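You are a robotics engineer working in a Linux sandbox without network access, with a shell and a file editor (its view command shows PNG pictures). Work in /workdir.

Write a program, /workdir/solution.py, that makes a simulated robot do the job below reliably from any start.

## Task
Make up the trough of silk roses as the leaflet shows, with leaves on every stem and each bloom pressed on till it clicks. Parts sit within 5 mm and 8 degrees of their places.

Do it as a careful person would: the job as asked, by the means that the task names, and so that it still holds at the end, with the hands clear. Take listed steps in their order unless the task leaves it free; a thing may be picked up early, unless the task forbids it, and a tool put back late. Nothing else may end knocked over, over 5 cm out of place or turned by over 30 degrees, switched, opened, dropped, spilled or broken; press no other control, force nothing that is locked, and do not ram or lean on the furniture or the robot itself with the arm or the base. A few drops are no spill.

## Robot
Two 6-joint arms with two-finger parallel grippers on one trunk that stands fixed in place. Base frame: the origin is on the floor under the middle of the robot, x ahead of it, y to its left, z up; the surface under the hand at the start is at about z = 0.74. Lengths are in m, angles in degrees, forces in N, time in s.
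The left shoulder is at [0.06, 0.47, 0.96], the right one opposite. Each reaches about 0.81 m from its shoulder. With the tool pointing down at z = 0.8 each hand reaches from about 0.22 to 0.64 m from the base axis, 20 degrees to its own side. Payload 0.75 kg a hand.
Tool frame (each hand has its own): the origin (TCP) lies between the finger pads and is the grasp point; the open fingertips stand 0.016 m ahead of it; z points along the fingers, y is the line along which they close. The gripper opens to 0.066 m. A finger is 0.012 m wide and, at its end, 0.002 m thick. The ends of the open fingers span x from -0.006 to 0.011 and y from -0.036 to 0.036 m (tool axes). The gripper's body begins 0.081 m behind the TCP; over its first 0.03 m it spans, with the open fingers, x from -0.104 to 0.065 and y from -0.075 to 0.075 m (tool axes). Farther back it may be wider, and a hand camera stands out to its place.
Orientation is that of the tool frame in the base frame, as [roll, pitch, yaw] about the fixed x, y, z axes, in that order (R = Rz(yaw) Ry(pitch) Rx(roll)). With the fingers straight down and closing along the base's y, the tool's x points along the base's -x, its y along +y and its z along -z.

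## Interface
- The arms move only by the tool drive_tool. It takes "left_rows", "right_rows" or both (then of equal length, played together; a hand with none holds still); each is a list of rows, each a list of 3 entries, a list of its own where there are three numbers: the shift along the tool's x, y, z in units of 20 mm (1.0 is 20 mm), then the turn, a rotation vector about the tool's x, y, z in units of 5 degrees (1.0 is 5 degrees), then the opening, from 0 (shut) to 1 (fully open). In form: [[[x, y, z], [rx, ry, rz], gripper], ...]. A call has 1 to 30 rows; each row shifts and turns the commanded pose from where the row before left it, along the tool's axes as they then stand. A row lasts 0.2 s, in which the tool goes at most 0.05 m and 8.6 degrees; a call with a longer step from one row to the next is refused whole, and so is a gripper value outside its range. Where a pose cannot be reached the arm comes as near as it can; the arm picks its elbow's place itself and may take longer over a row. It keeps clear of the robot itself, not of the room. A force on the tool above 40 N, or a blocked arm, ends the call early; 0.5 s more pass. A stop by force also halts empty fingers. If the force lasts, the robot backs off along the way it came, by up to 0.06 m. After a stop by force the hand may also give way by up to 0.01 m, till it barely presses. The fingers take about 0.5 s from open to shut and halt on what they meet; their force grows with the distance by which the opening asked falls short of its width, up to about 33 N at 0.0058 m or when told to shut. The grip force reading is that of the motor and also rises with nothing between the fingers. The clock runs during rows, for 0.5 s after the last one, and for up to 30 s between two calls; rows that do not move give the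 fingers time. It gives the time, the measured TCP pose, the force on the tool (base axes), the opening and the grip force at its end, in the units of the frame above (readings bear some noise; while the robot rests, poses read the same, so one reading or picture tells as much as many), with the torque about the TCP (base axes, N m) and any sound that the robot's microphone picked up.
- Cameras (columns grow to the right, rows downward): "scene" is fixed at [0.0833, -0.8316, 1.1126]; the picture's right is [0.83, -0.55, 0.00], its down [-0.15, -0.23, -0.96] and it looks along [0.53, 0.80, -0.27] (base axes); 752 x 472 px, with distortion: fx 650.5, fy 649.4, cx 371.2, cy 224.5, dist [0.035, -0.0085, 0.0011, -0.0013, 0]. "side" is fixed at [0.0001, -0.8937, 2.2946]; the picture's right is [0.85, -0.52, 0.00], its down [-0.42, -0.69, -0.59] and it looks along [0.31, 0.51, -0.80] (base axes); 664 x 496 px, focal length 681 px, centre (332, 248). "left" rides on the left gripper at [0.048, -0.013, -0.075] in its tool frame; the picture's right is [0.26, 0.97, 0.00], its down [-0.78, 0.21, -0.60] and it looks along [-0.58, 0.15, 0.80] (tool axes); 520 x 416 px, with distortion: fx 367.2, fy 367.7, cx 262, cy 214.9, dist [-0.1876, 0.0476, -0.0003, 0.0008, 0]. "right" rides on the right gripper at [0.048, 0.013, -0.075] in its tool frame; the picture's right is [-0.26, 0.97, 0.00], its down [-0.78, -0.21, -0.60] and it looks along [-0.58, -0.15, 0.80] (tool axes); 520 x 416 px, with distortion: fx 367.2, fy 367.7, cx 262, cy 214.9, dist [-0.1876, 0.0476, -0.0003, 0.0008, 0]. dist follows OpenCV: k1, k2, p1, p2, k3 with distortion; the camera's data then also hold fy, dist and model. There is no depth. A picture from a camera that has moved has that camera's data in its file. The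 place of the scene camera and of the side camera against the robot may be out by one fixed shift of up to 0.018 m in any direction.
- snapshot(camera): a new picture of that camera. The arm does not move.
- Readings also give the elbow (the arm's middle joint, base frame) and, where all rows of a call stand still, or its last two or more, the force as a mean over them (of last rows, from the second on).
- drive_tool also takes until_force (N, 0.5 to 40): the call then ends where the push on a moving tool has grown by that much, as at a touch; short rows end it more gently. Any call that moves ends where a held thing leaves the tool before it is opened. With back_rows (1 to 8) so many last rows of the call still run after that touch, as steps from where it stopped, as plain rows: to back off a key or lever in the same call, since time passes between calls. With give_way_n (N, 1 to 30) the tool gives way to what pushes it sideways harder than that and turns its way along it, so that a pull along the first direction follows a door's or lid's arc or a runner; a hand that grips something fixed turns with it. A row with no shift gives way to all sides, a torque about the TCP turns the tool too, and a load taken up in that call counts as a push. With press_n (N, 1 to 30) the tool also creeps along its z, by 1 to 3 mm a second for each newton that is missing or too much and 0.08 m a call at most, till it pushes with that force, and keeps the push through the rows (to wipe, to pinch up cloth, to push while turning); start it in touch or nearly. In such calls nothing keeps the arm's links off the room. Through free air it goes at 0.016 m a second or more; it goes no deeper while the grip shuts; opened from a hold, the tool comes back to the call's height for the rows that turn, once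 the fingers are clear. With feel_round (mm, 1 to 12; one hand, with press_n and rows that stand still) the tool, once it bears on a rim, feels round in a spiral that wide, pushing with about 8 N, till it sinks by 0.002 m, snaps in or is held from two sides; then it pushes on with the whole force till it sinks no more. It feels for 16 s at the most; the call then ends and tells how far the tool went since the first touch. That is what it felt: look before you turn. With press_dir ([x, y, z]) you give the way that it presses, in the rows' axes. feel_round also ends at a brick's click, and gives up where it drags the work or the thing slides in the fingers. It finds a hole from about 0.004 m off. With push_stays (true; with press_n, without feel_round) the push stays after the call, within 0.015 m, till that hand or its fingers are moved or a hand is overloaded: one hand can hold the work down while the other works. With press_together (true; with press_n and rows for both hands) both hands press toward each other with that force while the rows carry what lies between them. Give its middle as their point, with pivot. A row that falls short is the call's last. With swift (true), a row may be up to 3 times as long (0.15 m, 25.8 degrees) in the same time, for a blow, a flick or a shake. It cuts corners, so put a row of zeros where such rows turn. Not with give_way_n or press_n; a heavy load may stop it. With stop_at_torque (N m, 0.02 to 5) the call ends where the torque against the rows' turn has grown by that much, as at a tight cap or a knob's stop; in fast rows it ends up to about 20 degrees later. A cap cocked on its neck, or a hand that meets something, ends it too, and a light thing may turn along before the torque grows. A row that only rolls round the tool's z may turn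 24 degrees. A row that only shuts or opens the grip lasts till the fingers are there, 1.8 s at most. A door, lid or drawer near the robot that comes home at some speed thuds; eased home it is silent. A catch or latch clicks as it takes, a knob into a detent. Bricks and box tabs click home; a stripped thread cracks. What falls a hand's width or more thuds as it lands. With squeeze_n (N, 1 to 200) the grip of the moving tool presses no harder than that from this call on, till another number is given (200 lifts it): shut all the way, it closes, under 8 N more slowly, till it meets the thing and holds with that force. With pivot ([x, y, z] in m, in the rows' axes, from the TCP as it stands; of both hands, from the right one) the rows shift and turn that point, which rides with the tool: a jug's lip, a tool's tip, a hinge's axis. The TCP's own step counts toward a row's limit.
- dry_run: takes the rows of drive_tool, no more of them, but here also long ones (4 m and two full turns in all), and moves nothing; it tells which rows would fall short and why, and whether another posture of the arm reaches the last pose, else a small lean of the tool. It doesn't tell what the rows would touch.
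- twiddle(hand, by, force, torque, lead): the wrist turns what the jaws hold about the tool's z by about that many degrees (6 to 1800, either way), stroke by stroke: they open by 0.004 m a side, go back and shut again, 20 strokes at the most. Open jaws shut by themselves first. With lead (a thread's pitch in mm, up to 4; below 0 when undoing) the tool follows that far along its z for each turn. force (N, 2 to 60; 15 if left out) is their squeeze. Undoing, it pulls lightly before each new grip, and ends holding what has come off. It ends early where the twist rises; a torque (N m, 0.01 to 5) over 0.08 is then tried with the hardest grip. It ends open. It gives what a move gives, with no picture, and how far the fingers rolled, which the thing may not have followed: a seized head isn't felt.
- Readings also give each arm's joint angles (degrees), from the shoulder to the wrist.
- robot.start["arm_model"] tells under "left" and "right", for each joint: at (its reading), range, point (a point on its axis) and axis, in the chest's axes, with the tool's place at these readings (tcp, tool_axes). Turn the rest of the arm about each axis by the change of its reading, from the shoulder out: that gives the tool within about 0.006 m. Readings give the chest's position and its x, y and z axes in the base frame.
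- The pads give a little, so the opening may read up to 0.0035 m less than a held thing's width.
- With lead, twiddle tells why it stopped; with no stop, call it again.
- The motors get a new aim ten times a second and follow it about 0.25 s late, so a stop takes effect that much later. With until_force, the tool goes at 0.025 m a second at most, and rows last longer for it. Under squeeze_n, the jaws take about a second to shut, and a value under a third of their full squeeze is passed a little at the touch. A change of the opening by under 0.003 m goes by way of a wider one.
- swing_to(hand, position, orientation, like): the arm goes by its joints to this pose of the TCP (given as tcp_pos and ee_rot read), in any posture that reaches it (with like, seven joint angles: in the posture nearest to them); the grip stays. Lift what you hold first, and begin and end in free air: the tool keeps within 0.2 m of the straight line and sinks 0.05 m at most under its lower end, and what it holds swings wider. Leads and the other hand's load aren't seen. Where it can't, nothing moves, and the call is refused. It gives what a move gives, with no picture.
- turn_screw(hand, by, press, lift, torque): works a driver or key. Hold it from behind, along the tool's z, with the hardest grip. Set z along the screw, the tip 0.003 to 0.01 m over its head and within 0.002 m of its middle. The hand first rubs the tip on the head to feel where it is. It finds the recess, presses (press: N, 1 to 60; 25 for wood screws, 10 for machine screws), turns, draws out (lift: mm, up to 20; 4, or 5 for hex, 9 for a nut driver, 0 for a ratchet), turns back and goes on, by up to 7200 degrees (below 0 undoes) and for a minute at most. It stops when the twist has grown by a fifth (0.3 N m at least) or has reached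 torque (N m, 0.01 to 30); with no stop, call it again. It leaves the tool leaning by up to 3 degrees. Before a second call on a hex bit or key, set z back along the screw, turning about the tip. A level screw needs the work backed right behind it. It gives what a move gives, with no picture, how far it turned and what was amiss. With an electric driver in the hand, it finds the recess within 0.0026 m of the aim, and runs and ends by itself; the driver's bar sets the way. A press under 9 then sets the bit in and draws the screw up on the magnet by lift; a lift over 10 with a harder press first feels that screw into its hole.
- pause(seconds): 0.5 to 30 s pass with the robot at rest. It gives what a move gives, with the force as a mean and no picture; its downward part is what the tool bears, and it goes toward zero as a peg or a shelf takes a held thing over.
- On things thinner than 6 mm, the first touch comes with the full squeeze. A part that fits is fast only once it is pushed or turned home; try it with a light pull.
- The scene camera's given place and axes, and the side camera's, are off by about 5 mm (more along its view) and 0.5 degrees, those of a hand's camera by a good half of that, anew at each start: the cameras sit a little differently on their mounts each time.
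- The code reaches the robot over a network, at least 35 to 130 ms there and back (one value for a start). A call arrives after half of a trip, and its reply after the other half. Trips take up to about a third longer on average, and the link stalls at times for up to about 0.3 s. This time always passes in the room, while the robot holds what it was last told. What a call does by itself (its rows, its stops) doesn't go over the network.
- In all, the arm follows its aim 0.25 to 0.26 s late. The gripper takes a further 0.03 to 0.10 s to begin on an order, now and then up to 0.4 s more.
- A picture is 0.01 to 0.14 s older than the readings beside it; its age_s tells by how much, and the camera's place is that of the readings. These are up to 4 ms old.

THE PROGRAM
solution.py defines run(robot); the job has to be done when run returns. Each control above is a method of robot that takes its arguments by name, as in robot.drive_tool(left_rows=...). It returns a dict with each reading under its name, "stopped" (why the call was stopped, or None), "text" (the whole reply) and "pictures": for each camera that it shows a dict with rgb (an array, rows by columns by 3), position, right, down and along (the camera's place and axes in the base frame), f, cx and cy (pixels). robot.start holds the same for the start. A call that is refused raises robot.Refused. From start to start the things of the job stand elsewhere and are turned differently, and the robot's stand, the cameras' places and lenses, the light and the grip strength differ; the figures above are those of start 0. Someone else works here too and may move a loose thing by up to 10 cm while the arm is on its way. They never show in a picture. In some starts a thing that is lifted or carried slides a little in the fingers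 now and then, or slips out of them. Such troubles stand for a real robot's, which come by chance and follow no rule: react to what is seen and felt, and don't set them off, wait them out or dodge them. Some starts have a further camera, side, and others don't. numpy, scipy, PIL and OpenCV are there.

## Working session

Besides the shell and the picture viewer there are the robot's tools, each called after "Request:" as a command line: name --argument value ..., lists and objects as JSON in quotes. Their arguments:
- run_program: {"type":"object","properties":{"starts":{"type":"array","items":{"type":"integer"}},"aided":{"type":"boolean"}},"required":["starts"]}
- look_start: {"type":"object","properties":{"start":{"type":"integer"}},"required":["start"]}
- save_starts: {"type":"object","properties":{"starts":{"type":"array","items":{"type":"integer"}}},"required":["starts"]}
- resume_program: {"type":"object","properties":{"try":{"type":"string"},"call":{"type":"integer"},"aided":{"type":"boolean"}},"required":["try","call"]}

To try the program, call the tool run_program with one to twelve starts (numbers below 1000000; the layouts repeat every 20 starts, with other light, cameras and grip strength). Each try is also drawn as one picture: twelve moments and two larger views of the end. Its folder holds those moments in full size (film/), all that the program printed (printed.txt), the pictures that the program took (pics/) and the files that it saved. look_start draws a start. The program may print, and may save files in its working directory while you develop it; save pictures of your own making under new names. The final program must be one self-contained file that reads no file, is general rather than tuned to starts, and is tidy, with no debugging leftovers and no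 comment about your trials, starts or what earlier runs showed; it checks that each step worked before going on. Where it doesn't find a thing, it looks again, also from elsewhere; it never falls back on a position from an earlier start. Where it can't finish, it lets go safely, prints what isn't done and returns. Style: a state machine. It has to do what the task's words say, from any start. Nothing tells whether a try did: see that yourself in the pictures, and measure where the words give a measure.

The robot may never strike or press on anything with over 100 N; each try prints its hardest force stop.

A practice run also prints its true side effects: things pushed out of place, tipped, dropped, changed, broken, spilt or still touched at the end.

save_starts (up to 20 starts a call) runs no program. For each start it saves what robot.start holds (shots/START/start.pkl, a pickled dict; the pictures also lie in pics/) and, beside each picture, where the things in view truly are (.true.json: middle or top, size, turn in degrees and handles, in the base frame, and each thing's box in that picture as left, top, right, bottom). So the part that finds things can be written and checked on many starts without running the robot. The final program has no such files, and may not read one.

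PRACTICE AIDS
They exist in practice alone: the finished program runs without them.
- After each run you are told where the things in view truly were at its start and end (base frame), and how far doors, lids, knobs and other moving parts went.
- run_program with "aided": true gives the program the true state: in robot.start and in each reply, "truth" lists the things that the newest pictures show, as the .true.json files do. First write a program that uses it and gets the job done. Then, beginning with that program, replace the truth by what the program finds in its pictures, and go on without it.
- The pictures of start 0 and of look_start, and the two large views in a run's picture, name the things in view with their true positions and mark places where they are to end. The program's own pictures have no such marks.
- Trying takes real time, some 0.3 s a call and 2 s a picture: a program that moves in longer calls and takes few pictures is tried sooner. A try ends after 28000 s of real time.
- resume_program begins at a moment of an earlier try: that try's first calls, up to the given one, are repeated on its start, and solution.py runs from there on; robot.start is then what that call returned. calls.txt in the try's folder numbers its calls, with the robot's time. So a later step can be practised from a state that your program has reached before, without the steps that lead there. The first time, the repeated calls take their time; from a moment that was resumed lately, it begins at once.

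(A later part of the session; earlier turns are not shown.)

```bash
cd /workdir; cat src/g_rig.py src/h_plan.py
```

```text
# ---------------------------------------------------------------- motion

FAST, SLOW = 0.04, 0.008    # m a row
STRETCHED = 7 * DEG


def eased(length):
    """Shares of a way that is `length` full rows long, starting and ending gently."""
    n = int(np.ceil(length))
    ramp = 2 if length > 3 else 1 if length > 0.5 else 0
    k = np.arange(max(n, 1) + ramp)
    speed = np.minimum(np.minimum(k + 1, k[::-1] + 1), ramp + 1)
    return np.cumsum(speed) / speed.sum()


def corners(way):
    """The postures of a way by the joints, with a short leg of its own wherever the wrist passes its stretched pose."""
    found = [way[0]]
    for a, b in zip(way, way[1:]):
        if a[4] * b[4] < 0:
            middle = a + (b - a) * a[4] / (a[4] - b[4])
            found += [np.r_[middle[:4], np.sign(q[4]) * STRETCHED, middle[5]] for q in (a, b)]
        found.append(b)
    return found


class Trouble(Exception):
    """A step did not go as planned."""


class Rig:
    """Both arms and their cameras."""

    def __init__(self, robot):
        self.robot = robot
        self.arms = {hand: Arm(robot.start, hand) for hand in HANDS}
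        self.sounds = []

    def take(self, reply):
        for arm in self.arms.values():
            arm.read(reply)
        return self.listen(reply)

    def listen(self, reply):
        self.sounds += [line for line in reply["text"].split("\n") if line.startswith("heard")]
        return reply

    def heard(self, *words):
        return any(word in sound for sound in self.sounds for word in words)

    def look(self, hand):
        return View(self.arms[hand], self.listen(self.robot.snapshot(camera=hand))["pictures"][hand])

    def anchor(self, hand, q=None):
        """Rows are steps from the commanded pose; a swing, on the spot if need be, makes that pose known."""
        arm = self.arms[hand]
        q = arm.q if q is None else q
        command = q + arm.lead(q, np.zeros(6))
        p, R = arm.chain(command)[:2]
        angles = Rotation.from_matrix(R).as_euler("xyz", degrees=True)
        self.take(self.robot.swing_to(hand=hand, position=p.tolist(), orientation=angles.tolist(),
                                      like=np.insert(q / DEG, 2, 0).tolist()))
        arm.aim(command)

    def sweep(self, hand, goal, q=None):
        """Postures on the way by the joints to another posture."""
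        arm = self.arms[hand]
        q = arm.q if q is None else q
        poses = [arm.chain(q + share * (goal - q))[:2] for share in np.linspace(0, 1, 7)]
        rows = sum(max(np.linalg.norm(b[0] - a[0]) / FAST, np.linalg.norm(rotvec(a[1].T @ b[1])) / (7 * DEG))
                   for a, b in zip(poses, poses[1:]))
        return [q + share * (goal - q) for share in eased(rows)]

    def send(self, commands, **options):
        """Drive through joint commands, splitting steps that are too long for a row."""
        count = max(map(len, commands.values()))
        rows = {hand: [] for hand in commands}
        for k in range(count):
            steps = {h: (self.arms[h].command, c[min(k, len(c) - 1)]) for h, c in commands.items()}
            parts = 1
            for hand, (_, goal) in steps.items():
                (p0, R0), (p, R) = self.arms[hand].commanded, self.arms[hand].chain(goal)[:2]
                need = max(np.linalg.norm(p - p0) / 0.048, np.linalg.norm(rotvec(R0.T @ R)) / (8.2 * DEG))
                parts = max(parts, int(np.ceil(need)))
            for hand, (first, goal) in steps.items():
                rows[hand] += self.arms[hand].rows(np.linspace(first, goal, parts + 1)[1:])
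        for k in range(0, len(rows[hand]), 30):
            reply = self.take(self.robot.drive_tool(**{h + "_rows": r[k:k + 30] for h, r in rows.items()}, **options))
            if reply["stopped"] or "out of reach" in reply["text"]:
                for hand in commands:
                    self.arms[hand].aim(self.arms[hand].q)
                raise Trouble(reply["stopped"] or "out of reach")

    def play(self, paths, free=True, wrist=True):
        """Follow lists of postures, then leave each command in the middle of its joint's friction."""
        commands, senses, before = {}, {}, {}
        for hand, postures in paths.items():
            arm = self.arms[hand]
            led, senses[hand] = arm.commands(postures)
            commands[hand] = np.array(led + [led[-1], led[-1], postures[-1] + arm.lead(postures[-1], np.zeros(6))])
            if not wrist:
                commands[hand][:, 3:] = arm.command[3:]
            before[hand] = arm.q
        self.send(commands)
        if free:
            for hand in paths:
                self.arms[hand].learn(before[hand], commands[hand][-2], senses[hand])

    def move(self, speed=FAST, free=True, **ways):
        """Go straight from pose to pose; two hands keep in step."""
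        paths = {hand: [self.arms[hand].q] for hand in ways}
        for goals in zip(*ways.values()):
            starts = [self.arms[hand].pose(paths[hand][-1]) for hand in ways]
            legs = [(p - p0, rotvec(R0.T @ R)) for (p0, R0), (p, R) in zip(starts, goals)]
            for share in eased((np.linalg.norm(legs, axis=2) / [speed, 7 * DEG]).max()):
                for hand, (p0, R0), (shift, turn) in zip(ways, starts, legs):
                    q, short = self.arms[hand].solve(p0 + share * shift, R0 @ rot(share * turn), paths[hand][-1])
                    if short > 0.002:
                        raise Trouble(f"the {hand} arm can't reach {np.round(p0 + shift, 3)}")
                    paths[hand].append(q)
        self.play({hand: path[1:] for hand, path in paths.items()}, free)

    def inch(self, speed, free, point, **poses):
        """Bring a point of each tool to where some poses near by have it. The wrist sticks and slips, so it stays still."""
        paths = {}
        for hand, pose in poses.items():
            arm = self.arms[hand]
            start, goal = (p + R @ point for p, R in (arm.pose(), pose))
            shares = eased(np.linalg.norm(goal - start) / speed)
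            paths[hand] = [arm.shifted(point, start + share * (goal - start)) for share in shares]
        self.play(paths, free, wrist=False)

    def follow(self, hand, way):
        """Go by the joints through the corners of a way. Rows can't pass the stretched wrist; a swing can."""
        path = []
        for a, b in zip(way, way[1:]):
            if a[4] * b[4] > 0:
                path += self.sweep(hand, b, a)
            else:
                if path:
                    self.play({hand: path})
                path = []
                self.anchor(hand, b)
        self.play({hand: path})
        if np.abs(self.arms[hand].q - way[-1]).max() > 20 * DEG:
            self.anchor(hand, way[-1])

    def home_in(self, tolerance, point, **poses):
        """Inch on until a point of each tool is really where some poses have it."""
        for _ in range(3):
            now = {hand: self.arms[hand].pose() for hand in poses}
            misses = [now[hand][0] - p + (now[hand][1] - R) @ point for hand, (p, R) in poses.items()]
            if np.linalg.norm(np.multiply(misses, [1, 1, 0.5]), axis=1).max() < tolerance:
                break
            self.inch(SLOW, True, point, **poses)
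            tolerance *= 1.25

    def settle(self, tolerance, point=np.zeros(3), **poses):
        self.move(SLOW, **{hand: [pose] for hand, pose in poses.items()})
        self.home_in(tolerance, point, **poses)

    def open(self, squeeze=None, rows=2, **widths):
        for hand, width in widths.items():
            self.arms[hand].grip = float(np.clip(width / OPEN, 0, 1))
        options = {} if squeeze is None else {"squeeze_n": squeeze}
        self.send({hand: [self.arms[hand].command] * rows for hand in widths}, **options)


# ---------------------------------------------------------------- planning

# Where along a part the fingers take it (below 0: from its top), with which point of the pads, the tool's
# dips against the part in order of liking, the opening to come with, the widths that mean a hold, and the squeeze.
Grip = namedtuple("Grip", "height point dips opening widths squeeze")
SHAFT = Grip(0.076, (0.002, 0, 0.004), (22, 30, 14, 38), 0.026, (0.0012, 0.008), 200)
NECK = SHAFT._replace(height=-0.025)
HUB = Grip(0.016, (0.004, 0, 0.009), (42, 36, 50, 60), 0.03, (0.007, 0.016), 18)
PETALS = Grip(0.036, (0, 0, 0), (50, 42, 58, 35, 66), OPEN, (0.038, 0.057), 20)
CALYX = Grip(0.0025, (0.004, 0, 0.009), (-12, -20), 0.026, (0.007, 0.015), 25)
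GENTLE = CALYX._replace(opening=0.032, squeeze=2)
# For each kind: the grip that fits it in place, and the two grips of a handover.
GRIPS = {"stem": (SHAFT, NECK, SHAFT), "whorl": (HUB, None, None), "bloom": (PETALS, PETALS, CALYX)}
# A lying stem is taken with the very fingertips; what lies upside down is first taken by its rim and turned over.
LYING_GRIPS = (*(grip._replace(point=(0.002, 0, 0.0125), dips=(0, 8)) for grip in (SHAFT, NECK)), SHAFT)
TURNING = {"bloom": PETALS._replace(height=0.031, dips=(-25, -35, -45)),
           "whorl": Grip(0.002, (0, 0, 0.004), (-5, -15, -25), OPEN, (0.03, 0.056), 6)}
PARKING_TILTS = {"stem": (90, 75, 60), "whorl": (0, 35, 55), "bloom": (58, 75, 90)}
# How far a part sinks from where it meets its seat until it is home.
TRAVEL = {"stem": HOLE_DEPTH, "whorl": COLLAR_BELOW_TOP, "bloom": PIN_LENGTH}
HOVER, BACK_OFF, HOLDER_OPENING, ARMS_APART = 0.035, 0.055, 0.056, 0.01
REST = np.array([15, -20, 110, 0, 65, 0]) * DEG

Choice = namedtuple("Choice", "cost what postures")
NO_CHOICE = Choice(np.inf, None, None)


def hold_of(part, grip, dip):
    """A part's base and axis in the frame of a tool that grips it."""
    axis = -np.array([np.cos(dip * DEG), 0, np.sin(dip * DEG)])
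    return np.array(grip.point) - grip.height % part.length * axis, axis


def tool_for(hold, base, axis, spin):
    """The tool's pose that has a held part at a place, with the fingers turned by `spin` about the part."""
    R = upright_frame(axis) @ rot(UP * spin * DEG) @ frame(hold[1], UP).T
    return base - R @ hold[0], R


def row_frame(holes):
    return holes.mean(0), frame(UP, holes[0] - holes[5])


def on_row(hold, holes):
    """The pose of a tool that is given in the frame of a row of holes."""
    middle, R = row_frame(holes)
    return middle + R @ hold[0], R @ hold[1]


def raised(pose, height):
    return pose[0] + height * UP, pose[1]


def backed(pose, distance=BACK_OFF):
    return pose[0] - distance * pose[1][:, 2], pose[1]


def lookout(part, pose):
    """The pose from which a hand sees a part just before it takes it."""
    return raised(backed(pose), 0.022 if part.kind == "whorl" else 0)


class Scene:
    """What is known to be on the table."""

    def __init__(self, board):
        self.board = board
        self.trough = self.holes = None
        self.parts, self.stands = [], np.zeros((0, 4))

    def fitted(self, kind, slot):
        return next((part for part in self.parts if (part.kind, part.slot) == (kind, slot)), None)

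    def mouth(self, kind, slot):
        """Where a part's base meets its seat."""
        if kind == "stem":
            return self.holes[slot]
        stem = self.fitted("stem", slot)
        return stem.base + stem.length * stem.axis

    def thread(self, slot):
        """Put the whorl and the bloom of a slot where they sit on its stem."""
        stem = self.fitted("stem", slot)
        for kind in ("whorl", "bloom"):
            if (part := self.fitted(kind, slot)) is not None:
                part.put(stem.base + (stem.length - TRAVEL[kind]) * stem.axis, stem.axis)

    def lean(self, slot):
        """Where the middle of a bloom is from its place, seen from above."""
        base, axis = self.fitted("bloom", slot).line()
        return (base + BLOOM_HEIGHT / 2 * axis - self.trough[slot]) * [1, 1, 0]

    def plumb(self, slot):
        """The line along which a stem is let go: between its foot and its place, as the holder has play in the trough."""
        stem = self.fitted("stem", slot)
        return self.holes[slot] if stem is None else (stem.base + HOLE_DEPTH / 2 * stem.axis + self.trough[slot]) / 2

    def note_stands(self):
        """The racks under the stems and the pegs under the blooms."""
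        stems = [part.base for part in self.parts if (part.kind, part.slot) == ("stem", None)]
        racks = [[*(a + b) / 2 + 0.012 * UP, 0.028] for a in stems for b in stems if np.linalg.norm(a - b) < 0.085]
        pegs = [[*part.base - 0.002 * UP, 0.012] for part in self.parts if (part.kind, part.slot) == ("bloom", None)]
        self.stands = np.unique(np.vstack([self.stands, *racks, *pegs]).round(3), axis=0)

    def lacking(self):
        """The kinds and sorts of which fewer are known than the leaflet asks for."""
        return Counter(step[:2] for step in STEPS) - Counter((part.kind, part.sort) for part in self.parts)

    def balls(self, skip=()):
        skipped = {id(thing) for thing in skip}
        found = [self.stands] + [part.balls() for part in self.parts if part.arm is None and id(part) not in skipped]
        for holes, half, top, radius in ((self.trough, (0.188, 0.034), -0.017, 0.014), (self.holes, (0.175, 0.02), 0, 0.012)):
            if holes is not None and id(holes) not in skipped:
                x, y = (np.linspace(radius - h, h - radius, int(h / 0.009) + 1) for h in half)
                cells = np.vstack([grid(x, y, top - z).reshape(-1, 3) for z in (0.8 * radius, 0.036)])
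                found.append(placed(np.c_[cells, np.full(len(cells), radius)], *row_frame(holes)))
        return np.vstack(found)


class Planner:
    """Chooses postures and ways that keep the arms clear of everything."""

    def __init__(self, rig, scene):
        self.rig, self.scene = rig, scene

    def load(self, arm):
        return [ball for part in self.scene.parts if part.arm is arm for ball in part.balls()]

    def other_arm(self, hand):
        arm = self.rig.arms[OTHER[hand]]
        return arm.balls(arm.q, arm.width, self.load(arm))

    def gaps(self, balls, obstacles):
        nearest = (cdist(balls[:, :3], obstacles[:, :3]) - obstacles[:, 3]).min(1)
        return np.minimum(nearest, balls[:, 2] - self.scene.board) - balls[:, 3]

    def room(self, hand):
        """How near a hand and its load are to anything else."""
        arm = self.rig.arms[hand]
        return self.gaps(arm.balls(arm.q, arm.width, self.load(arm)), np.vstack([self.scene.balls(), self.other_arm(hand)])).min()

    def rate(self, arm, poses, width, obstacles):
        """What it costs to work through some poses, and the postures for them."""
        postures, best = [arm.postures(*pose) for pose in poses], (np.inf, None)
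        for first in postures[0] if all(postures) else []:
            way = np.array([min(some, key=lambda q: np.abs(q - first).max()) for some in postures])
            elbow, twist, wrist = np.abs(way + arm.error[ZERO])[:, 2:5].T / DEG
            cost = ((max(0, 26 - wrist.min()) / 10) ** 2 + (twist.max() / 130) ** 4 + (max(0, 50 - elbow.min()) / 14) ** 2
                    + np.abs(first - arm.q).max() / 6)
            if cost < best[0] and wrist.min() > 8 and np.ptp(way, axis=0).max() < 60 * DEG:
                gaps = np.min([self.gaps(arm.balls(q, width), obstacles) for q in way], 0)
                if gaps.min() > -0.003:
                    best = min(best, (cost + 3 * np.exp(-gaps / 0.004).sum(), way), key=lambda b: b[0])
        return best

    def best(self, hand, options, width, obstacles):
        """The best of some (cost, what, poses)."""
        best = NO_CHOICE
        for cost, what, poses in sorted(options, key=lambda option: option[0]):
            if cost >= best.cost:
                break
            extra, postures = self.rate(self.rig.arms[hand], poses, width, obstacles)
            if cost + extra < best.cost:
                best = Choice(cost + extra, what, postures)
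        return best

    def spins(self, hand, place):
        ahead = self.rig.arms[hand].azimuth(place)
        return [((turn / 70) ** 2, ahead + turn) for turn in range(-70, 71, 7)]

    def holder_grip(self, hand):
        """Where a hand takes its end of the holder, in the holder's frame."""
        scene, options = self.scene, []
        for offset in (0.15, 0.135, 0.12, 0.1):
            for dip in (60, 66, 72, 80):
                hold = np.array([SIDE[hand] * offset, 0, 0.002]), tool_axes(90 + 90 * SIDE[hand], dip)
                start, end = on_row(hold, scene.holes), on_row(hold, scene.trough)
                options.append((8 * (0.15 - offset) + (dip - 60) / 30, hold, [raised(start, 0.07), start, raised(end, 0.055), end]))
        return self.best(hand, options, HOLDER_OPENING, scene.balls([scene.holes, scene.trough]))

    def pick(self, hand, part, grip, dip):
        """How to turn the hand to take a part from where it is; beside the board it may reach as much lower as the part lies."""
        spins = [(abs(spin) / 8, spin) for spin in range(-30, 31, 10)] if part.fallen else self.spins(hand, part.base)
        base = part.base + max(self.scene.board - (part.balls() @ [0, 0, 1, -1]).min(), 0) * UP * part.fallen
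        grasps = [(cost, spin, tool_for(hold_of(part, grip, dip), base, part.axis, spin)) for cost, spin in spins]
        options = [(cost, spin, [lookout(part, pose), backed(pose, 0.025), pose, raised(pose, 0.05)])
                   for cost, spin, pose in grasps]
        return self.best(hand, options, grip.opening, self.scene.balls([part]))

    def fit(self, hand, kind, slot, grip, hold):
        """How to turn the hand to put a held part on its seat."""
        mouth, options = self.scene.mouth(kind, slot), []
        for cost, spin in self.spins(hand, mouth):
            pose = tool_for(hold, mouth, UP, spin)
            home = raised(pose, -TRAVEL[kind])
            options.append((cost, spin, [raised(pose, HOVER), pose, home, backed(home, 0.025), backed(home)]))
        return self.best(hand, options, grip.opening, self.scene.balls([self.scene.fitted("stem", slot)]))

    def fetch(self, parts, slot):
        """Which part to take for a seat, with which hand, grip, dip and spin, and the state that follows."""
        kind, best = parts[0].kind, NO_CHOICE
        direct, giving, taking = LYING_GRIPS if kind == "stem" and parts[0].fallen else GRIPS[kind]
        ways = [(k / 3 + self.fit(hand, kind, slot, direct, hold_of(parts[0], direct, dip)).cost, hand, direct, dip, "approach")
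                for hand in HANDS for k, dip in enumerate(direct.dips)]
        for hand in HANDS if giving else ():
            onward = 4 + self.fit(OTHER[hand], kind, slot, taking, hold_of(parts[0], taking, taking.dips[0])).cost
            ways += [(onward + k / 4, hand, giving, dip, "hand_over") for k, dip in enumerate(giving.dips)]
        if parts[0].axis[2] < -0.5:
            ways = [(k, hand, TURNING[kind], dip, "put_down") for hand in HANDS for k, dip in enumerate(TURNING[kind].dips)]
        for cost, hand, grip, dip, then in sorted(ways, key=lambda way: way[0]):
            for part in parts if cost < best.cost else ():
                pick = self.pick(hand, part, grip, dip)
                if cost + pick.cost < best.cost:
                    best = Choice(cost + pick.cost, (part, hand, grip, dip, pick.what, then), pick.postures)
        return best

    def meeting(self, part, slot):
        """Where the holding hand offers a part, and the dip and spin with which the other takes it."""
        giver, grip, best = part.arm, GRIPS[part.kind][2], NO_CHOICE
        taker, obstacles = OTHER[giver.hand], self.scene.balls()
        dips = [(k / 4 + self.fit(taker, part.kind, slot, grip, hold_of(part, grip, dip)).cost, dip)
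                for k, dip in enumerate(grip.dips)]
        height = self.scene.board + (0.11 if part.kind == "stem" else 0.2)
        for place in ([0.42, 0, height], [0.38, 0, height], [0.42, 0, height + 0.05]):
            for spin in SIDE[taker] * np.array([70, 85]):
                cost, postures = self.rate(giver, [tool_for((part.base, part.axis), place, UP, spin)], OPEN, obstacles)
                if cost < best.cost:
                    grasps = [(dip_cost, (dip, -spin), tool_for(hold_of(part, grip, dip), place, UP, -spin))
                              for dip_cost, dip in dips]
                    take = self.best(taker, [(c, what, [backed(pose), pose]) for c, what, pose in grasps], grip.opening,
                                     np.vstack([obstacles, giver.balls(postures[0], giver.width)]))
                    if cost + take.cost < best.cost:
                        best = Choice(cost + take.cost, (*take.what, take.postures), postures)
        return best

    def parking(self, part):
        """Where and how the held part can be put down on the board, best in one of its resting poses."""
        hand, obstacles, options = part.arm.hand, self.scene.balls(), []
        for place in grid(np.array([0.47, 0.43]), SIDE[hand] * np.arange(0.36, -0.05, -0.08), 0).reshape(-1, 3):
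            for cost, tilt in enumerate(PARKING_TILTS[part.kind]):
                for azimuth in part.arm.azimuth(place) + np.arange(0, 360, 45) if tilt else [0]:
                    axis = tilted(tilt, azimuth)
                    balls = placed(part.shape, place, upright_frame(axis))
                    base = place + (self.scene.board + 0.001 - (balls @ [0, 0, 1, -1]).min()) * UP
                    if (room := gap(balls + np.r_[base - place, 0], obstacles)) > 0.01:
                        pose = tool_for((part.base, part.axis), base, axis, 0 if tilt else part.arm.azimuth(place))
                        options.append((3 * cost + 0.05 / room, pose, [raised(pose, 0.05), pose, backed(pose)]))
        return self.best(hand, options, part.grip.opening, obstacles)

    def outlook(self, hand, target, elevation, bearings=(), slot=None, keep_off=()):
        """A posture whose camera has a free view of a target (in a slot), best at right angles to some bearings."""
        arm, options = self.rig.arms[hand], []
        other = np.vstack([self.other_arm(hand), np.reshape(keep_off, (-1, 4))])
        greens = np.reshape([ball for part in self.scene.parts if part.arm is None and (slot is None or part.slot != slot)
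                             for ball in part.balls()] + [[9, 9, 9, 0]], (-1, 4))
        screens = np.vstack([greens, other[np.linalg.norm(other[:, :3] - target, axis=1) > 0.04]])
        for azimuth in arm.azimuth(target) + np.arange(-64, 65, 8):
            for distance, tilt in ((0.18, 28), (0.22, 28), (0.2, 40), (0.26, 28)):
                R = tool_axes(azimuth, elevation + tilt)
                p = target - distance * tool_axes(azimuth, elevation)[:, 2] - R @ (arm.mount[0] * [1, 0, 1])
                sight = unit(target - p - R @ arm.mount[0])
                before = gap(chain_of_balls(target - 0.02 * sight, target - 0.12 * sight, 0, 0.008), screens)
                behind = gap(chain_of_balls(target, target + 0.16 * sight, 0, 0.008), greens)
                cost = (8 * (distance - 0.18) + 8 * np.exp(-max(before, 0) / 0.007) + 3 * np.exp(-max(behind, 0) / 0.01)
                        + sum(4 * np.cos((azimuth - taken) * DEG) ** 4 for taken in bearings))
                options.append((cost, None, [(p, R)]))
        return self.best(hand, options, OPEN, np.vstack([self.scene.balls(), other + [0, 0, 0, ARMS_APART + 0.003]]))

    def route(self, hand, goal):
        """Postures to pass on a safe way to a goal, or None."""
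        arm = self.rig.arms[hand]
        width, load = max(arm.width, arm.grip * OPEN), self.load(arm)
        obstacles = np.vstack([self.scene.balls(), self.other_arm(hand)])
        ends = [(arm.pose(q)[0], self.gaps(arm.balls(q, width, load), obstacles).min()) for q in (arm.q, goal)]
        legs = {}

        def slack(a, b):
            """Room to spare along a leg; near the ends of the way less room is asked."""
            key = (a.tobytes(), b.tobytes())
            if key not in legs:
                legs[key] = np.inf
                for q in np.linspace(a, b, int(np.abs(b - a) @ [0.7, 0.7, 0.5, 0.15, 0.3, 0.1] / 0.02) + 2):
                    asked = min(0.022, *(room + 0.15 * np.linalg.norm(arm.pose(q)[0] - p) for p, room in ends)) - 0.003
                    legs[key] = min(legs[key], self.gaps(arm.balls(q, width, load), obstacles).min() - asked)
                    if legs[key] < 0:
                        break
            return legs[key]

        def asides(q):
            p, R = arm.pose(q)
            back = -heading(bearing(R[:, 2]))
            shifts = ((0.06, 0), (0.04, 0.07), (0.13, 0.03), (0, 0.08), (0.12, 0.12), (0.2, 0.06))
            reached = (arm.postures(p + up * UP + out * back, R) for up, out in shifts)
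            nearest = (min(some, key=lambda r: np.abs(r - q).max()) for some in reached if some)
            return [[]] + [[r] for r in nearest if abs(r[4]) > STRETCHED]

        def length(way):
            return sum(np.abs(b - a) @ [1, 1, 0.7, 0.15, 0.3, 0.1] + 0.2 for a, b in zip(way, way[1:]))

        ways = [corners([arm.q, *first, *middle, *last, goal])
                for first in asides(arm.q) for last in asides(goal) for middle in ([], [REST])]
        for way in sorted(ways, key=length):
            if min(room for _, room in ends[1:]) > -0.002 and all(slack(a, b) >= 0 for a, b in zip(way, way[1:])):
                return way
        return None

    def travel(self, hand, postures):
        """Go to the first of the postures for some work; the other arm, if it is empty, makes room for way and work."""
        if postures is None:
            raise Trouble(f"no posture of the {hand} arm fits")
        way, other = self.route(hand, postures[0]), OTHER[hand]
        room = min(gap(self.rig.arms[hand].balls(q, OPEN), self.other_arm(hand)) for q in postures)
        if (way is None or room < ARMS_APART) and not self.load(self.rig.arms[other]):
            if (aside := self.route(other, REST)) is not None:
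                self.rig.follow(other, aside)
                way = self.route(hand, postures[0])
        if way is None:
            raise Trouble(f"no free way for the {hand} arm")
        self.rig.follow(hand, way)
```

```bash
cd /workdir; cat src/j_job.py
```

```text
# ---------------------------------------------------------------- the job

TABLE = 0.74
# Joint angles (degrees) from which a hand's camera surveys the table from above, and from the side.
HIGH_LOOKS = [[49, -5, 115, 13, 37, 8], [6, -42, 145, 39, 60, 16], [46, 21, 74, -17, 74, 135], [-2, 26, 70, 20, 107, -2],
              [70, 18, 80, -14, 102, 26], [42, 28, 62, 4, 94, -26], [32, 33, 56, -9, 109, -58], [15, 43, 36, -3, 106, -120],
              [26, 36, 49, 12, 86, -99], [25, 36, 44, 25, 84, -118], [-3, -15, 125, 32, 48, -135], [22, -28, 133, -25, 55, -35]]
LOW_LOOKS = [[32, 5, 119, 10, 28, -15], [42, 2, 124, -46, 46, 86], [19, -10, 138, 0, 22, 0], [2, -3, 131, 45, 34, -70],
             [-12, -4, 130, 42, 32, -62], [6, -14, 138, -8, 16, 12]]
# The leaflet's steps after the holder: each kind from the ends of the row to its middle.
SORTS = {"stem": ("short", "medium", "long"), "whorl": ("leaf",) * 3, "bloom": ("cream", "red", "pink")}
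STEPS = [(kind, sorts[min(slot, 5 - slot)], slot) for kind, sorts in SORTS.items() for slot in (0, 5, 1, 4, 2, 3)]
# When all roses are made they are inspected in rounds, and set upright where a bloom is so far from its place.
INSPECTION, LEANING = sorted(STEPS[-6:], key=lambda step: step[2]), (0.003, 0.0033, 0.0037, 0.0042)
# Heights over the seat at which a part is lined up, and depths at which it is checked on its way home.
LINE_UP = {"stem": HOVER, "whorl": 0.016, "bloom": 0.014}
STAGES = {"stem": (0.009, 0.025, 0.04), "whorl": (0.008, 0.02, 0.041), "bloom": (0.007, 0.012, 0.015, 0.018, 0.021, 0.024, 0.027)}
# Offsets (ahead, aside) with which one try after the other aims.
NUDGES = 0.0015 * np.array([[0, 0], [-0.5, 0], [-1, 1], [1, 0], [-2, 0], [0, -1], [0, 1.5], [2, 0], [-1, -1.5]])
PATIENCE = 6    # troubles in one step


class Job:
    """The state machine: each state is a method that gives the name of the next."""

    def __init__(self, robot):
        self.rig = Rig(robot)
        self.scene = Scene(TABLE + 0.01)
        self.planner = Planner(self.rig, self.scene)
        self.steps, self.rounds, self.leaning, self.touched = list(STEPS), list(LEANING), np.inf, True
        self.bias = np.zeros(3)
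        self.part = self.grasped_axis = self.plan = self.holds = self.spin = None
        self.views = []
        self.calibrated = self.seated = False
        self.tries = self.troubles = 0

    def work(self, state="survey"):
        while state:
            given_up = self.troubles > PATIENCE and state in ("survey", "search", "choose", "verify")
            state = self.step("finish" if given_up else state)

    def step(self, state):
        try:
            return getattr(self, state)()
        except (Trouble, self.rig.robot.Refused) as trouble:
            print(f"{state}: {trouble}")
            self.troubles += 1
            return "recover" if self.troubles <= PATIENCE + 2 else "report" if state == "finish" else "finish"

    def both_views(self):
        return [self.rig.look(hand) for hand in HANDS]

    def nudge(self):
        return NUDGES[self.tries % len(NUDGES)]

    # ---- finding things

    def looks(self, postures):
        """Postures to look from; after each trouble they lie a little elsewhere."""
        return (np.array(postures) + [4 * np.sin(2.0 * self.troubles), 0, 0, 0, 0, 10 * np.sin(self.troubles)]) * DEG

    def survey(self):
        rig, views = self.rig, []
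        for hand in HANDS:
            rig.anchor(hand)
        for postures in zip(self.looks(HIGH_LOOKS + LOW_LOOKS), self.looks(HIGH_LOOKS[6:] + HIGH_LOOKS[:6] + LOW_LOOKS)):
            rig.play({hand: rig.sweep(hand, q) for hand, q in zip(HANDS, postures)})
            views += self.both_views()
        landmarks = Landmarks(rig.arms, self.scene.board)
        if not landmarks.calibrate(views):
            raise Trouble("the cameras' sightings don't agree")
        self.scene.board, self.calibrated = landmarks.board, True
        return self.take_stock(views)

    def search(self):
        views = []
        for hand in HANDS:
            for q in self.looks(HIGH_LOOKS + LOW_LOOKS):
                if (way := self.planner.route(hand, q)) is not None:
                    self.rig.follow(hand, way)
                    views.append(self.rig.look(hand))
            self.planner.travel(hand, [REST])
        return self.take_stock(views)

    def take_stock(self, views):
        scene = self.scene
        for view in views:
            view.place()
        loose = find_parts(views, scene.board)
        if self.seated or (scene.trough is not None and self.holder_seated(views)):
            loose = [part for part in loose if cdist([part.base[:2]], scene.holes[:, :2]).min() > 0.04
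                     and (part.kind != "bloom" or cdist([part.base], scene.stands[:, :3]).min() < 0.006)]
        else:
            scene.trough = find_trough(views, scene.board)
            scene.holes = find_holder(views, scene.board + HOLDER_HEIGHT)
        scene.parts = [part for part in scene.parts if part.slot is not None] + loose
        scene.note_stands()
        for kind, sort in scene.lacking().elements() if self.seated else ():
            if part := find_dropped(views, kind, sort, scene.board, scene.balls()):
                scene.parts.append(part)
        if scene.trough is None or scene.holes is None:
            raise Trouble("the trough or the holder isn't found")
        return "choose" if self.seated else "grip_holder"

    # ---- the holder

    def holder_poses(self, holes, height=0.0):
        return {hand: raised(on_row(hold, holes), height) for hand, hold in self.holds.items()}

    def carry(self, holes, height, speed, free=True):
        self.rig.move(speed, free, **{hand: [pose] for hand, pose in self.holder_poses(holes, height).items()})

    def held_holes(self):
        """Where the holes of the carried holder are by the hands' poses."""
        ends = [self.rig.arms[hand].pose()[0] - self.holds[hand][0][2] * UP for hand in HANDS]
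        offsets = [self.holds[hand][0][0] for hand in HANDS]
        return row_of_holes(ends[0] + (ends[1] - ends[0]) * offsets[0] / (offsets[0] - offsets[1]), ends[0] - ends[1])

    def holding_holder(self):
        return all(arm.grip == 0 and 0.034 < arm.width < 0.045 for arm in self.rig.arms.values())

    def holder_seated(self, views):
        holes, count = adjust_row(views, self.scene.trough, [0.002, 0.002, 0.002])
        if count >= 4 and np.abs(holes - self.scene.trough).max() < 0.004:
            self.scene.holes, self.seated = holes, True
            self.tries = self.troubles = 0
        return self.seated

    def grip_holder(self):
        rig, scene = self.rig, self.scene
        self.holds = {}
        for hand in HANDS:
            choice = self.planner.holder_grip(hand)
            rig.arms[hand].grip = HOLDER_OPENING / OPEN
            self.planner.travel(hand, choice.postures)
            self.holds[hand] = choice.what
        scene.holes, count = adjust_row(self.both_views(), scene.holes, [0.005, 0.005, 0.0003])
        if count < 4:
            raise Trouble("the holder isn't where it was")
        self.carry(scene.holes, 0.025, 0.015)
        rig.settle(0.001, **self.holder_poses(scene.holes))
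        rig.open(squeeze=30, left=0, right=0)
        if not self.holding_holder():
            raise Trouble("the hands missed the holder")
        self.carry(scene.holes, 0.078, 0.012, free=False)
        return "seat_holder"

    def seat_holder(self):
        rig, scene = self.rig, self.scene
        self.carry(scene.trough, 0.056, 0.02)
        expected = self.held_holes()
        seen, count = adjust_row(self.both_views(), expected, [0.0005, 0.002, 0.002])
        goal = scene.trough + expected - seen + np.r_[self.nudge(), 0]
        rig.settle(0.0006, **self.holder_poses(goal, 0.043))
        for height in (0.028, 0.001):
            self.carry(goal, height, 0.005, free=False)
            if (self.held_holes() - goal)[:, 2].max() > height + 0.005:
                self.tries += 1
                raise Trouble("the holder catches on the trough")
        rig.open(left=HOLDER_OPENING, right=HOLDER_OPENING)
        self.carry(goal, 0.07, 0.015, free=False)
        scene.holes, self.holds = goal, None
        if not self.holder_seated(self.both_views()):
            raise Trouble("the holder isn't seen in its place")
        return "choose"

    # ---- fetching stems, whorls and blooms

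    def choose(self):
        if not self.steps and self.touched and self.rounds:
            self.steps, self.leaning, self.touched = list(INSPECTION), self.rounds.pop(0), False
        if not self.steps:
            return "finish"
        kind, sort, slot = self.steps[0]
        self.views = []
        if self.scene.fitted(kind, slot):
            return "verify"
        parts = [part for part in self.scene.parts if (part.kind, part.sort, part.slot) == (kind, sort, None)]
        if not parts:
            raise Trouble(f"no {sort} {kind} is found")
        self.plan = self.planner.fetch([part for part in parts if part.fallen][:1] or parts, slot)
        if self.plan.postures is None:
            raise Trouble(f"no {sort} {kind} can be reached")
        return "pick"

    def spot(self, part, view):
        """Make sure that a part is still in its place, and find that place finely."""
        if part.fallen:
            return trace_fallen(part, [view]) > 0
        if part.kind == "whorl":
            hubs = find_rings(view, "bore", part.base[2] + WHORL_HEIGHT, part.base, 0.01)
            if hubs:
                part.base = hubs[0] - WHORL_HEIGHT * UP
            return bool(hubs)
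        petals = view.sample(part.base + part.shape[None, :, :3] * [0.5, 0.5, 1])[0]
        return stand_up(part, [view]) > 0 or petal_colour(np.median(petals, 0)) == part.sort

    def grasp(self, part, hand, grip, dip, spin):
        """Bring the fingers to a part from a little way back, and shut them on it."""
        arm, pose = self.rig.arms[hand], tool_for(hold_of(part, grip, dip), *part.line(), spin)
        self.rig.move(0.012, **{hand: [backed(pose, 0.025)]})
        self.rig.settle(0.0008, **{hand: pose})
        self.rig.open(squeeze=grip.squeeze, **{hand: 0})
        if not grip.widths[0] < arm.width < grip.widths[1]:
            raise Trouble(f"the {hand} hand missed the {part}")
        part.change_hands(arm, grip)
        part.base[1] = part.axis[1] = 0
        self.part, self.grasped_axis = part, part.axis

    def holding(self):
        part = self.part
        return part is not None and part.grip.widths[0] < part.arm.width < part.grip.widths[1]

    def check_hold(self):
        if not self.holding():
            raise Trouble(f"the {self.part} has slipped")

    def pick(self):
        part, hand, grip, dip, spin, then = self.plan.what
        arm = self.rig.arms[hand]
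        arm.grip = grip.opening / OPEN
        self.planner.travel(hand, self.plan.postures)
        if not self.spot(part, self.rig.look(hand)):
            raise Trouble(f"the {part} isn't where it was")
        self.grasp(part, hand, grip, dip, spin)
        self.rig.move(0.012, False, **{hand: [raised(arm.pose(), 0.05)]})
        self.check_hold()
        self.rig.sounds.clear()
        return then

    def gauge(self, views):
        """Measure how the part lies in the fingers; more widely where it may have slid in them."""
        part, slid = self.part, self.tries > 0
        if part.kind == "stem":
            for reach, lean, tilt in [(0.012, 0.25, 0.1)] * slid + [(0.006, 0.08, 0.04)]:
                seen = [sight_part(view, part, part.rod, reach, lean, "base") for view in views]
                adjust_part(part, sum(seen, []), part.grip.height % part.length, [0.002, 0.0004, 0.002], [tilt, 0.005, tilt])
        elif part.kind == "bloom":
            reach, play, tilt = (0.012, 0.003, 0.06) if part.grip == PETALS else (0.006, 0.0004, 0.01)
            part.axis = self.grasped_axis
            for span in (reach, 0.004):
                seen = [sight_calyx(view, part, span) for view in views]
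                adjust_part(part, sum(seen, []), 0.005, [0.003, play, 0.003], [tilt] * 3)

    def hand_over(self):
        rig, planner, part = self.rig, self.planner, self.part
        giver, taker, grip, given = part.arm.hand, OTHER[part.arm.hand], GRIPS[part.kind][2], part.grip
        meeting = planner.meeting(part, self.steps[0][2])
        planner.travel(giver, meeting.postures)
        dip, spin, postures = meeting.what
        planner.travel(taker, planner.outlook(taker, part.line()[0] + grip.height / 2 * UP, 5, [-spin]).postures)
        self.gauge(self.both_views())
        rig.arms[taker].grip = grip.opening / OPEN
        planner.travel(taker, postures)
        self.gauge([rig.look(taker)])
        self.grasp(part, taker, grip, dip, spin)
        rig.open(**{giver: given.opening})
        rig.move(0.015, False, **{giver: [backed(rig.arms[giver].pose(), 0.07)]})
        self.check_hold()
        return "approach"

    # ---- fitting them

    def seat_pose(self, depth, nudge=(0, 0)):
        """The tool's pose that has the held part so deep in its seat."""
        kind, _, slot = self.steps[0]
        axis = UP if kind == "stem" else self.scene.fitted("stem", slot).axis
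        place = self.scene.mouth(kind, slot) - depth * axis + rot(UP * self.spin * DEG)[:, :2] @ nudge
        return tool_for((self.part.base, self.part.axis), place, axis, self.spin)

    def watch(self, bearings):
        """Bring a free hand's camera to where it sees the work from another side than some bearings; gives the hand."""
        (kind, _, slot), part = self.steps[0], self.part
        target, elevation, hands, room = self.scene.holes[slot] + 0.012 * UP, 26, HANDS, []
        if stem := self.scene.fitted("stem", slot):
            target, elevation = stem.base + (stem.length - 0.008) * stem.axis, 10
        if part is not None:
            home, hands = self.seat_pose(TRAVEL[kind]), [OTHER[part.arm.hand]]
            room = [part.arm.balls(part.arm.solve(*pose)[0], part.grip.opening) for pose in (home, backed(home))]
        outlooks = {hand: self.planner.outlook(hand, target, elevation, bearings, slot, room) for hand in hands}
        hand = min(hands, key=lambda h: outlooks[h].cost)
        self.rig.arms[hand].grip = 1.0
        self.planner.travel(hand, outlooks[hand].postures)
        return hand

    def rose_seen(self):
        """Measure the stem at work; gives the views that show its top, if two do and one shows its newest part on it."""
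        scene, (kind, _, slot) = self.scene, self.steps[0]
        stem, newest = scene.fitted("stem", slot), scene.fitted(kind, slot)
        views = sight_rose(stem, scene.trough[slot], self.views, scene.fitted("bloom", slot) is not None)
        scene.thread(slot)
        whole = newest in (None, stem) or any(sight_part(view, newest, newest.rod, 0.003, 0.03) for view in self.views)
        return views if len(views) > 1 and whole else []

    def measure_rose(self):
        """Look from more sides until the rose is seen well; gives the views that show it."""
        hole = self.scene.holes[self.steps[0][2]]
        while not (views := self.rose_seen()) and len(self.views) < 5:
            self.views.append(self.rig.look(self.watch([bearing(hole - view.p) for view in self.views])))
        return views

    def approach(self):
        part, (kind, _, slot) = self.part, self.steps[0]
        choice = self.planner.fit(part.arm.hand, kind, slot, part.grip, (part.base, part.axis))
        self.planner.travel(part.arm.hand, choice.postures)
        self.spin = choice.what
        self.watch([self.spin])
        return "align"

    def align(self):
        """Seat and part are measured in the same views, so that the cameras' errors cancel."""
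        scene, hand, (kind, _, slot) = self.scene, self.part.arm.hand, self.steps[0]
        self.rig.move(SLOW, False, **{hand: [self.seat_pose(-LINE_UP[kind])]})
        self.check_hold()
        views = self.views = self.both_views()
        if kind == "stem":
            scene.holes, seen = adjust_row(views, scene.holes, [0.0007, 0.0007, 0.0003])
        else:
            views = seen = self.measure_rose()
        if not seen:
            raise Trouble(f"the seat of the {self.part} isn't seen")
        self.gauge(views)
        self.rig.settle(0.0005, self.part.base, **{hand: self.seat_pose(-0.004, self.nudge())})
        return "press"

    def press(self):
        rig, part, (kind, _, slot) = self.rig, self.part, self.steps[0]
        for depth in STAGES[kind]:
            pose = self.seat_pose(depth, self.nudge())
            if depth == STAGES[kind][0]:
                rig.inch(0.0035, False, part.base, **{part.arm.hand: pose})
            else:
                rig.move(0.0035, False, **{part.arm.hand: [pose]})
            if self.clicked():
                return "release"
            sunk = (self.scene.mouth(kind, slot) - part.line()[0])[2]
            if not 0.7 * min(depth, TRAVEL[kind]) - 0.0025 < sunk < TRAVEL[kind] + 0.004:
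                break
        else:
            if kind != "bloom":
                return "release"
        self.tries += 1
        if self.tries % 4 == 0:
            raise Trouble(f"the {part} won't go home")
        return "align"

    def clicked(self):
        return self.part.kind == "bloom" and self.rig.heard("snap", "click")

    def upright_pose(self):
        """The tool's pose that has the held part straight over the foot of its stem."""
        part = self.part
        place = np.r_[(self.scene.plumb(self.steps[0][2]) + self.bias)[:2], part.line()[0][2]]
        return tool_for((part.base, part.axis), place, UP, self.spin)

    def release(self):
        self.rig.settle(0.0005, self.part.base, **{self.part.arm.hand: self.upright_pose()})
        self.part.slot = self.steps[0][2]
        return "let_go"

    def let_go(self):
        """A rose springs aside as the grip on its calyx ends, so the fingers first stay close around it."""
        rig, part, arm = self.rig, self.part, self.part.arm
        if part.grip in (CALYX, GENTLE):
            rig.open(rows=5, **{arm.hand: 2 * CALYX_RADIUS + 0.002})
        rig.open(**{arm.hand: part.grip.opening})
        part.change_hands(None)
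        self.part = self.spin = None
        rig.move(0.012, False, **{arm.hand: [backed(arm.pose())]})
        if self.leaning < np.inf:
            rig.open(**{arm.hand: OPEN})
        self.views = self.both_views()
        return "verify"

    def verify(self):
        scene, (kind, _, slot) = self.scene, self.steps[0]
        part = scene.fitted(kind, slot)
        if not self.measure_rose():
            if self.troubles and kind != "bloom":
                scene.parts.remove(part)
            raise Trouble(f"the {part} isn't seen in its place")
        if kind == "bloom" and np.linalg.norm(scene.lean(slot)) > self.leaning and self.tries < PATIENCE:
            return "straighten"
        self.steps.pop(0)
        self.tries = self.troubles = 0
        self.bias = np.zeros(3)
        return "choose"

    def straighten(self):
        """Take a leaning rose lightly by its calyx. It tips a little as it is let go, so later tries aim against that."""
        scene, slot, dip = self.scene, self.steps[0][2], GENTLE.dips[0]
        bloom = scene.fitted("bloom", slot)
        if self.tries:
            self.bias = np.clip(self.bias - 0.3 * scene.lean(slot), -0.0015, 0.0015)
        self.tries, self.touched = self.tries + 1, True
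        choices = {hand: self.planner.pick(hand, bloom, GENTLE, dip) for hand in HANDS}
        hand = min(HANDS, key=lambda h: choices[h].cost)
        self.rig.arms[hand].grip = GENTLE.opening / OPEN
        self.planner.travel(hand, choices[hand].postures)
        self.spin = choices[hand].what
        aside = heading(self.spin + 90)
        bloom.put(bloom.base + aside * ((scene.plumb(slot) - bloom.base) @ aside), UP)
        self.grasp(bloom, hand, GENTLE, dip, self.spin)
        self.rig.home_in(0.0005, bloom.base, **{hand: self.upright_pose()})
        return "let_go"

    # ---- troubles and the end

    def recover(self):
        """Draw back from whatever went wrong, and take the step up again from what the hands still hold."""
        rig, part = self.rig, self.part
        for hand in HANDS:
            with suppress(rig.robot.Refused):
                rig.anchor(hand)
        if not self.calibrated:
            return "survey"
        if self.holds and self.holding_holder():
            self.carry(self.held_holes(), self.scene.trough[0, 2] + 0.056 - self.held_holes()[0, 2], SLOW, free=False)
            return "seat_holder" if self.troubles % 3 and self.troubles <= PATIENCE else "put_back"
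        if part is not None and (part.slot is not None or self.clicked()):
            return "release" if part.slot is None else "let_go"
        if part is not None and not self.holding():
            self.scene.parts.remove(part)
            part = self.part = None
        at_seat, self.spin, self.holds = part is not None and self.spin is not None, None, None
        if at_seat:
            sunk = (self.scene.mouth(part.kind, self.steps[0][2]) - part.line()[0])[2]
            rig.move(SLOW, False, **{part.arm.hand: [raised(part.arm.pose(), sunk + HOVER)]})
        self.clear_hands()
        if part is None:
            return "search" if self.steps and not self.scene.fitted(self.steps[0][0], self.steps[0][2]) else "choose"
        if self.troubles > PATIENCE or self.troubles % 3 == 2:
            return "put_down"
        return self.plan.what[-1] if part.arm.hand == self.plan.what[1] else "approach"

    def put_back(self):
        """Set the holder down where it came from."""
        self.carry(self.scene.holes, 0.078, SLOW, free=False)
        self.carry(self.scene.holes, 0, SLOW, free=False)
        self.holds = None
        self.clear_hands()
        return "search"

    def put_down(self):
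        """Lay the held part on the board, from where it can be taken with a fresh grip."""
        hand, choice = self.part.arm.hand, self.planner.parking(self.part)
        self.planner.travel(hand, choice.postures)
        self.rig.move(SLOW, False, **{hand: [choice.what]})
        self.troubles += self.part.grip in TURNING.values()
        self.part.change_hands(None)
        self.part, self.tries = None, 0
        self.clear_hands()
        return "search"

    def clear_hands(self):
        """Take the empty hands out of the work."""
        rig = self.rig
        empty = [hand for hand in HANDS if not self.planner.load(rig.arms[hand])]
        shut = {hand: min(rig.arms[hand].width + 0.02, OPEN) for hand in empty if rig.arms[hand].grip == 0}
        if shut:
            rig.open(**shut)
        for hand in empty:
            if self.planner.room(hand) < 0.012:
                rig.move(0.012, False, **{hand: [backed(rig.arms[hand].pose())]})
        for hand in empty:
            self.planner.travel(hand, [REST])
        rig.open(**dict.fromkeys(empty, OPEN))

    def finish(self):
        if self.part is not None:
            self.part.change_hands(None)
        self.part = None
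        self.clear_hands()
        return "report"

    def report(self):
        missing = [f"{sort} {kind} in place {slot + 1}" for kind, sort, slot in STEPS if not self.scene.fitted(kind, slot)]
        missing = missing or [f"check of rose {slot + 1}" for _, _, slot in self.steps]
        missing = missing or [f"rose {slot + 1} upright" for slot in range(6) if np.linalg.norm(self.scene.lean(slot)) > 0.005]
        print("Not done: " + ", ".join(["holder in the trough"] * (not self.seated) + missing) if missing else "Done.")


def run(robot):
    Job(robot).work()
```

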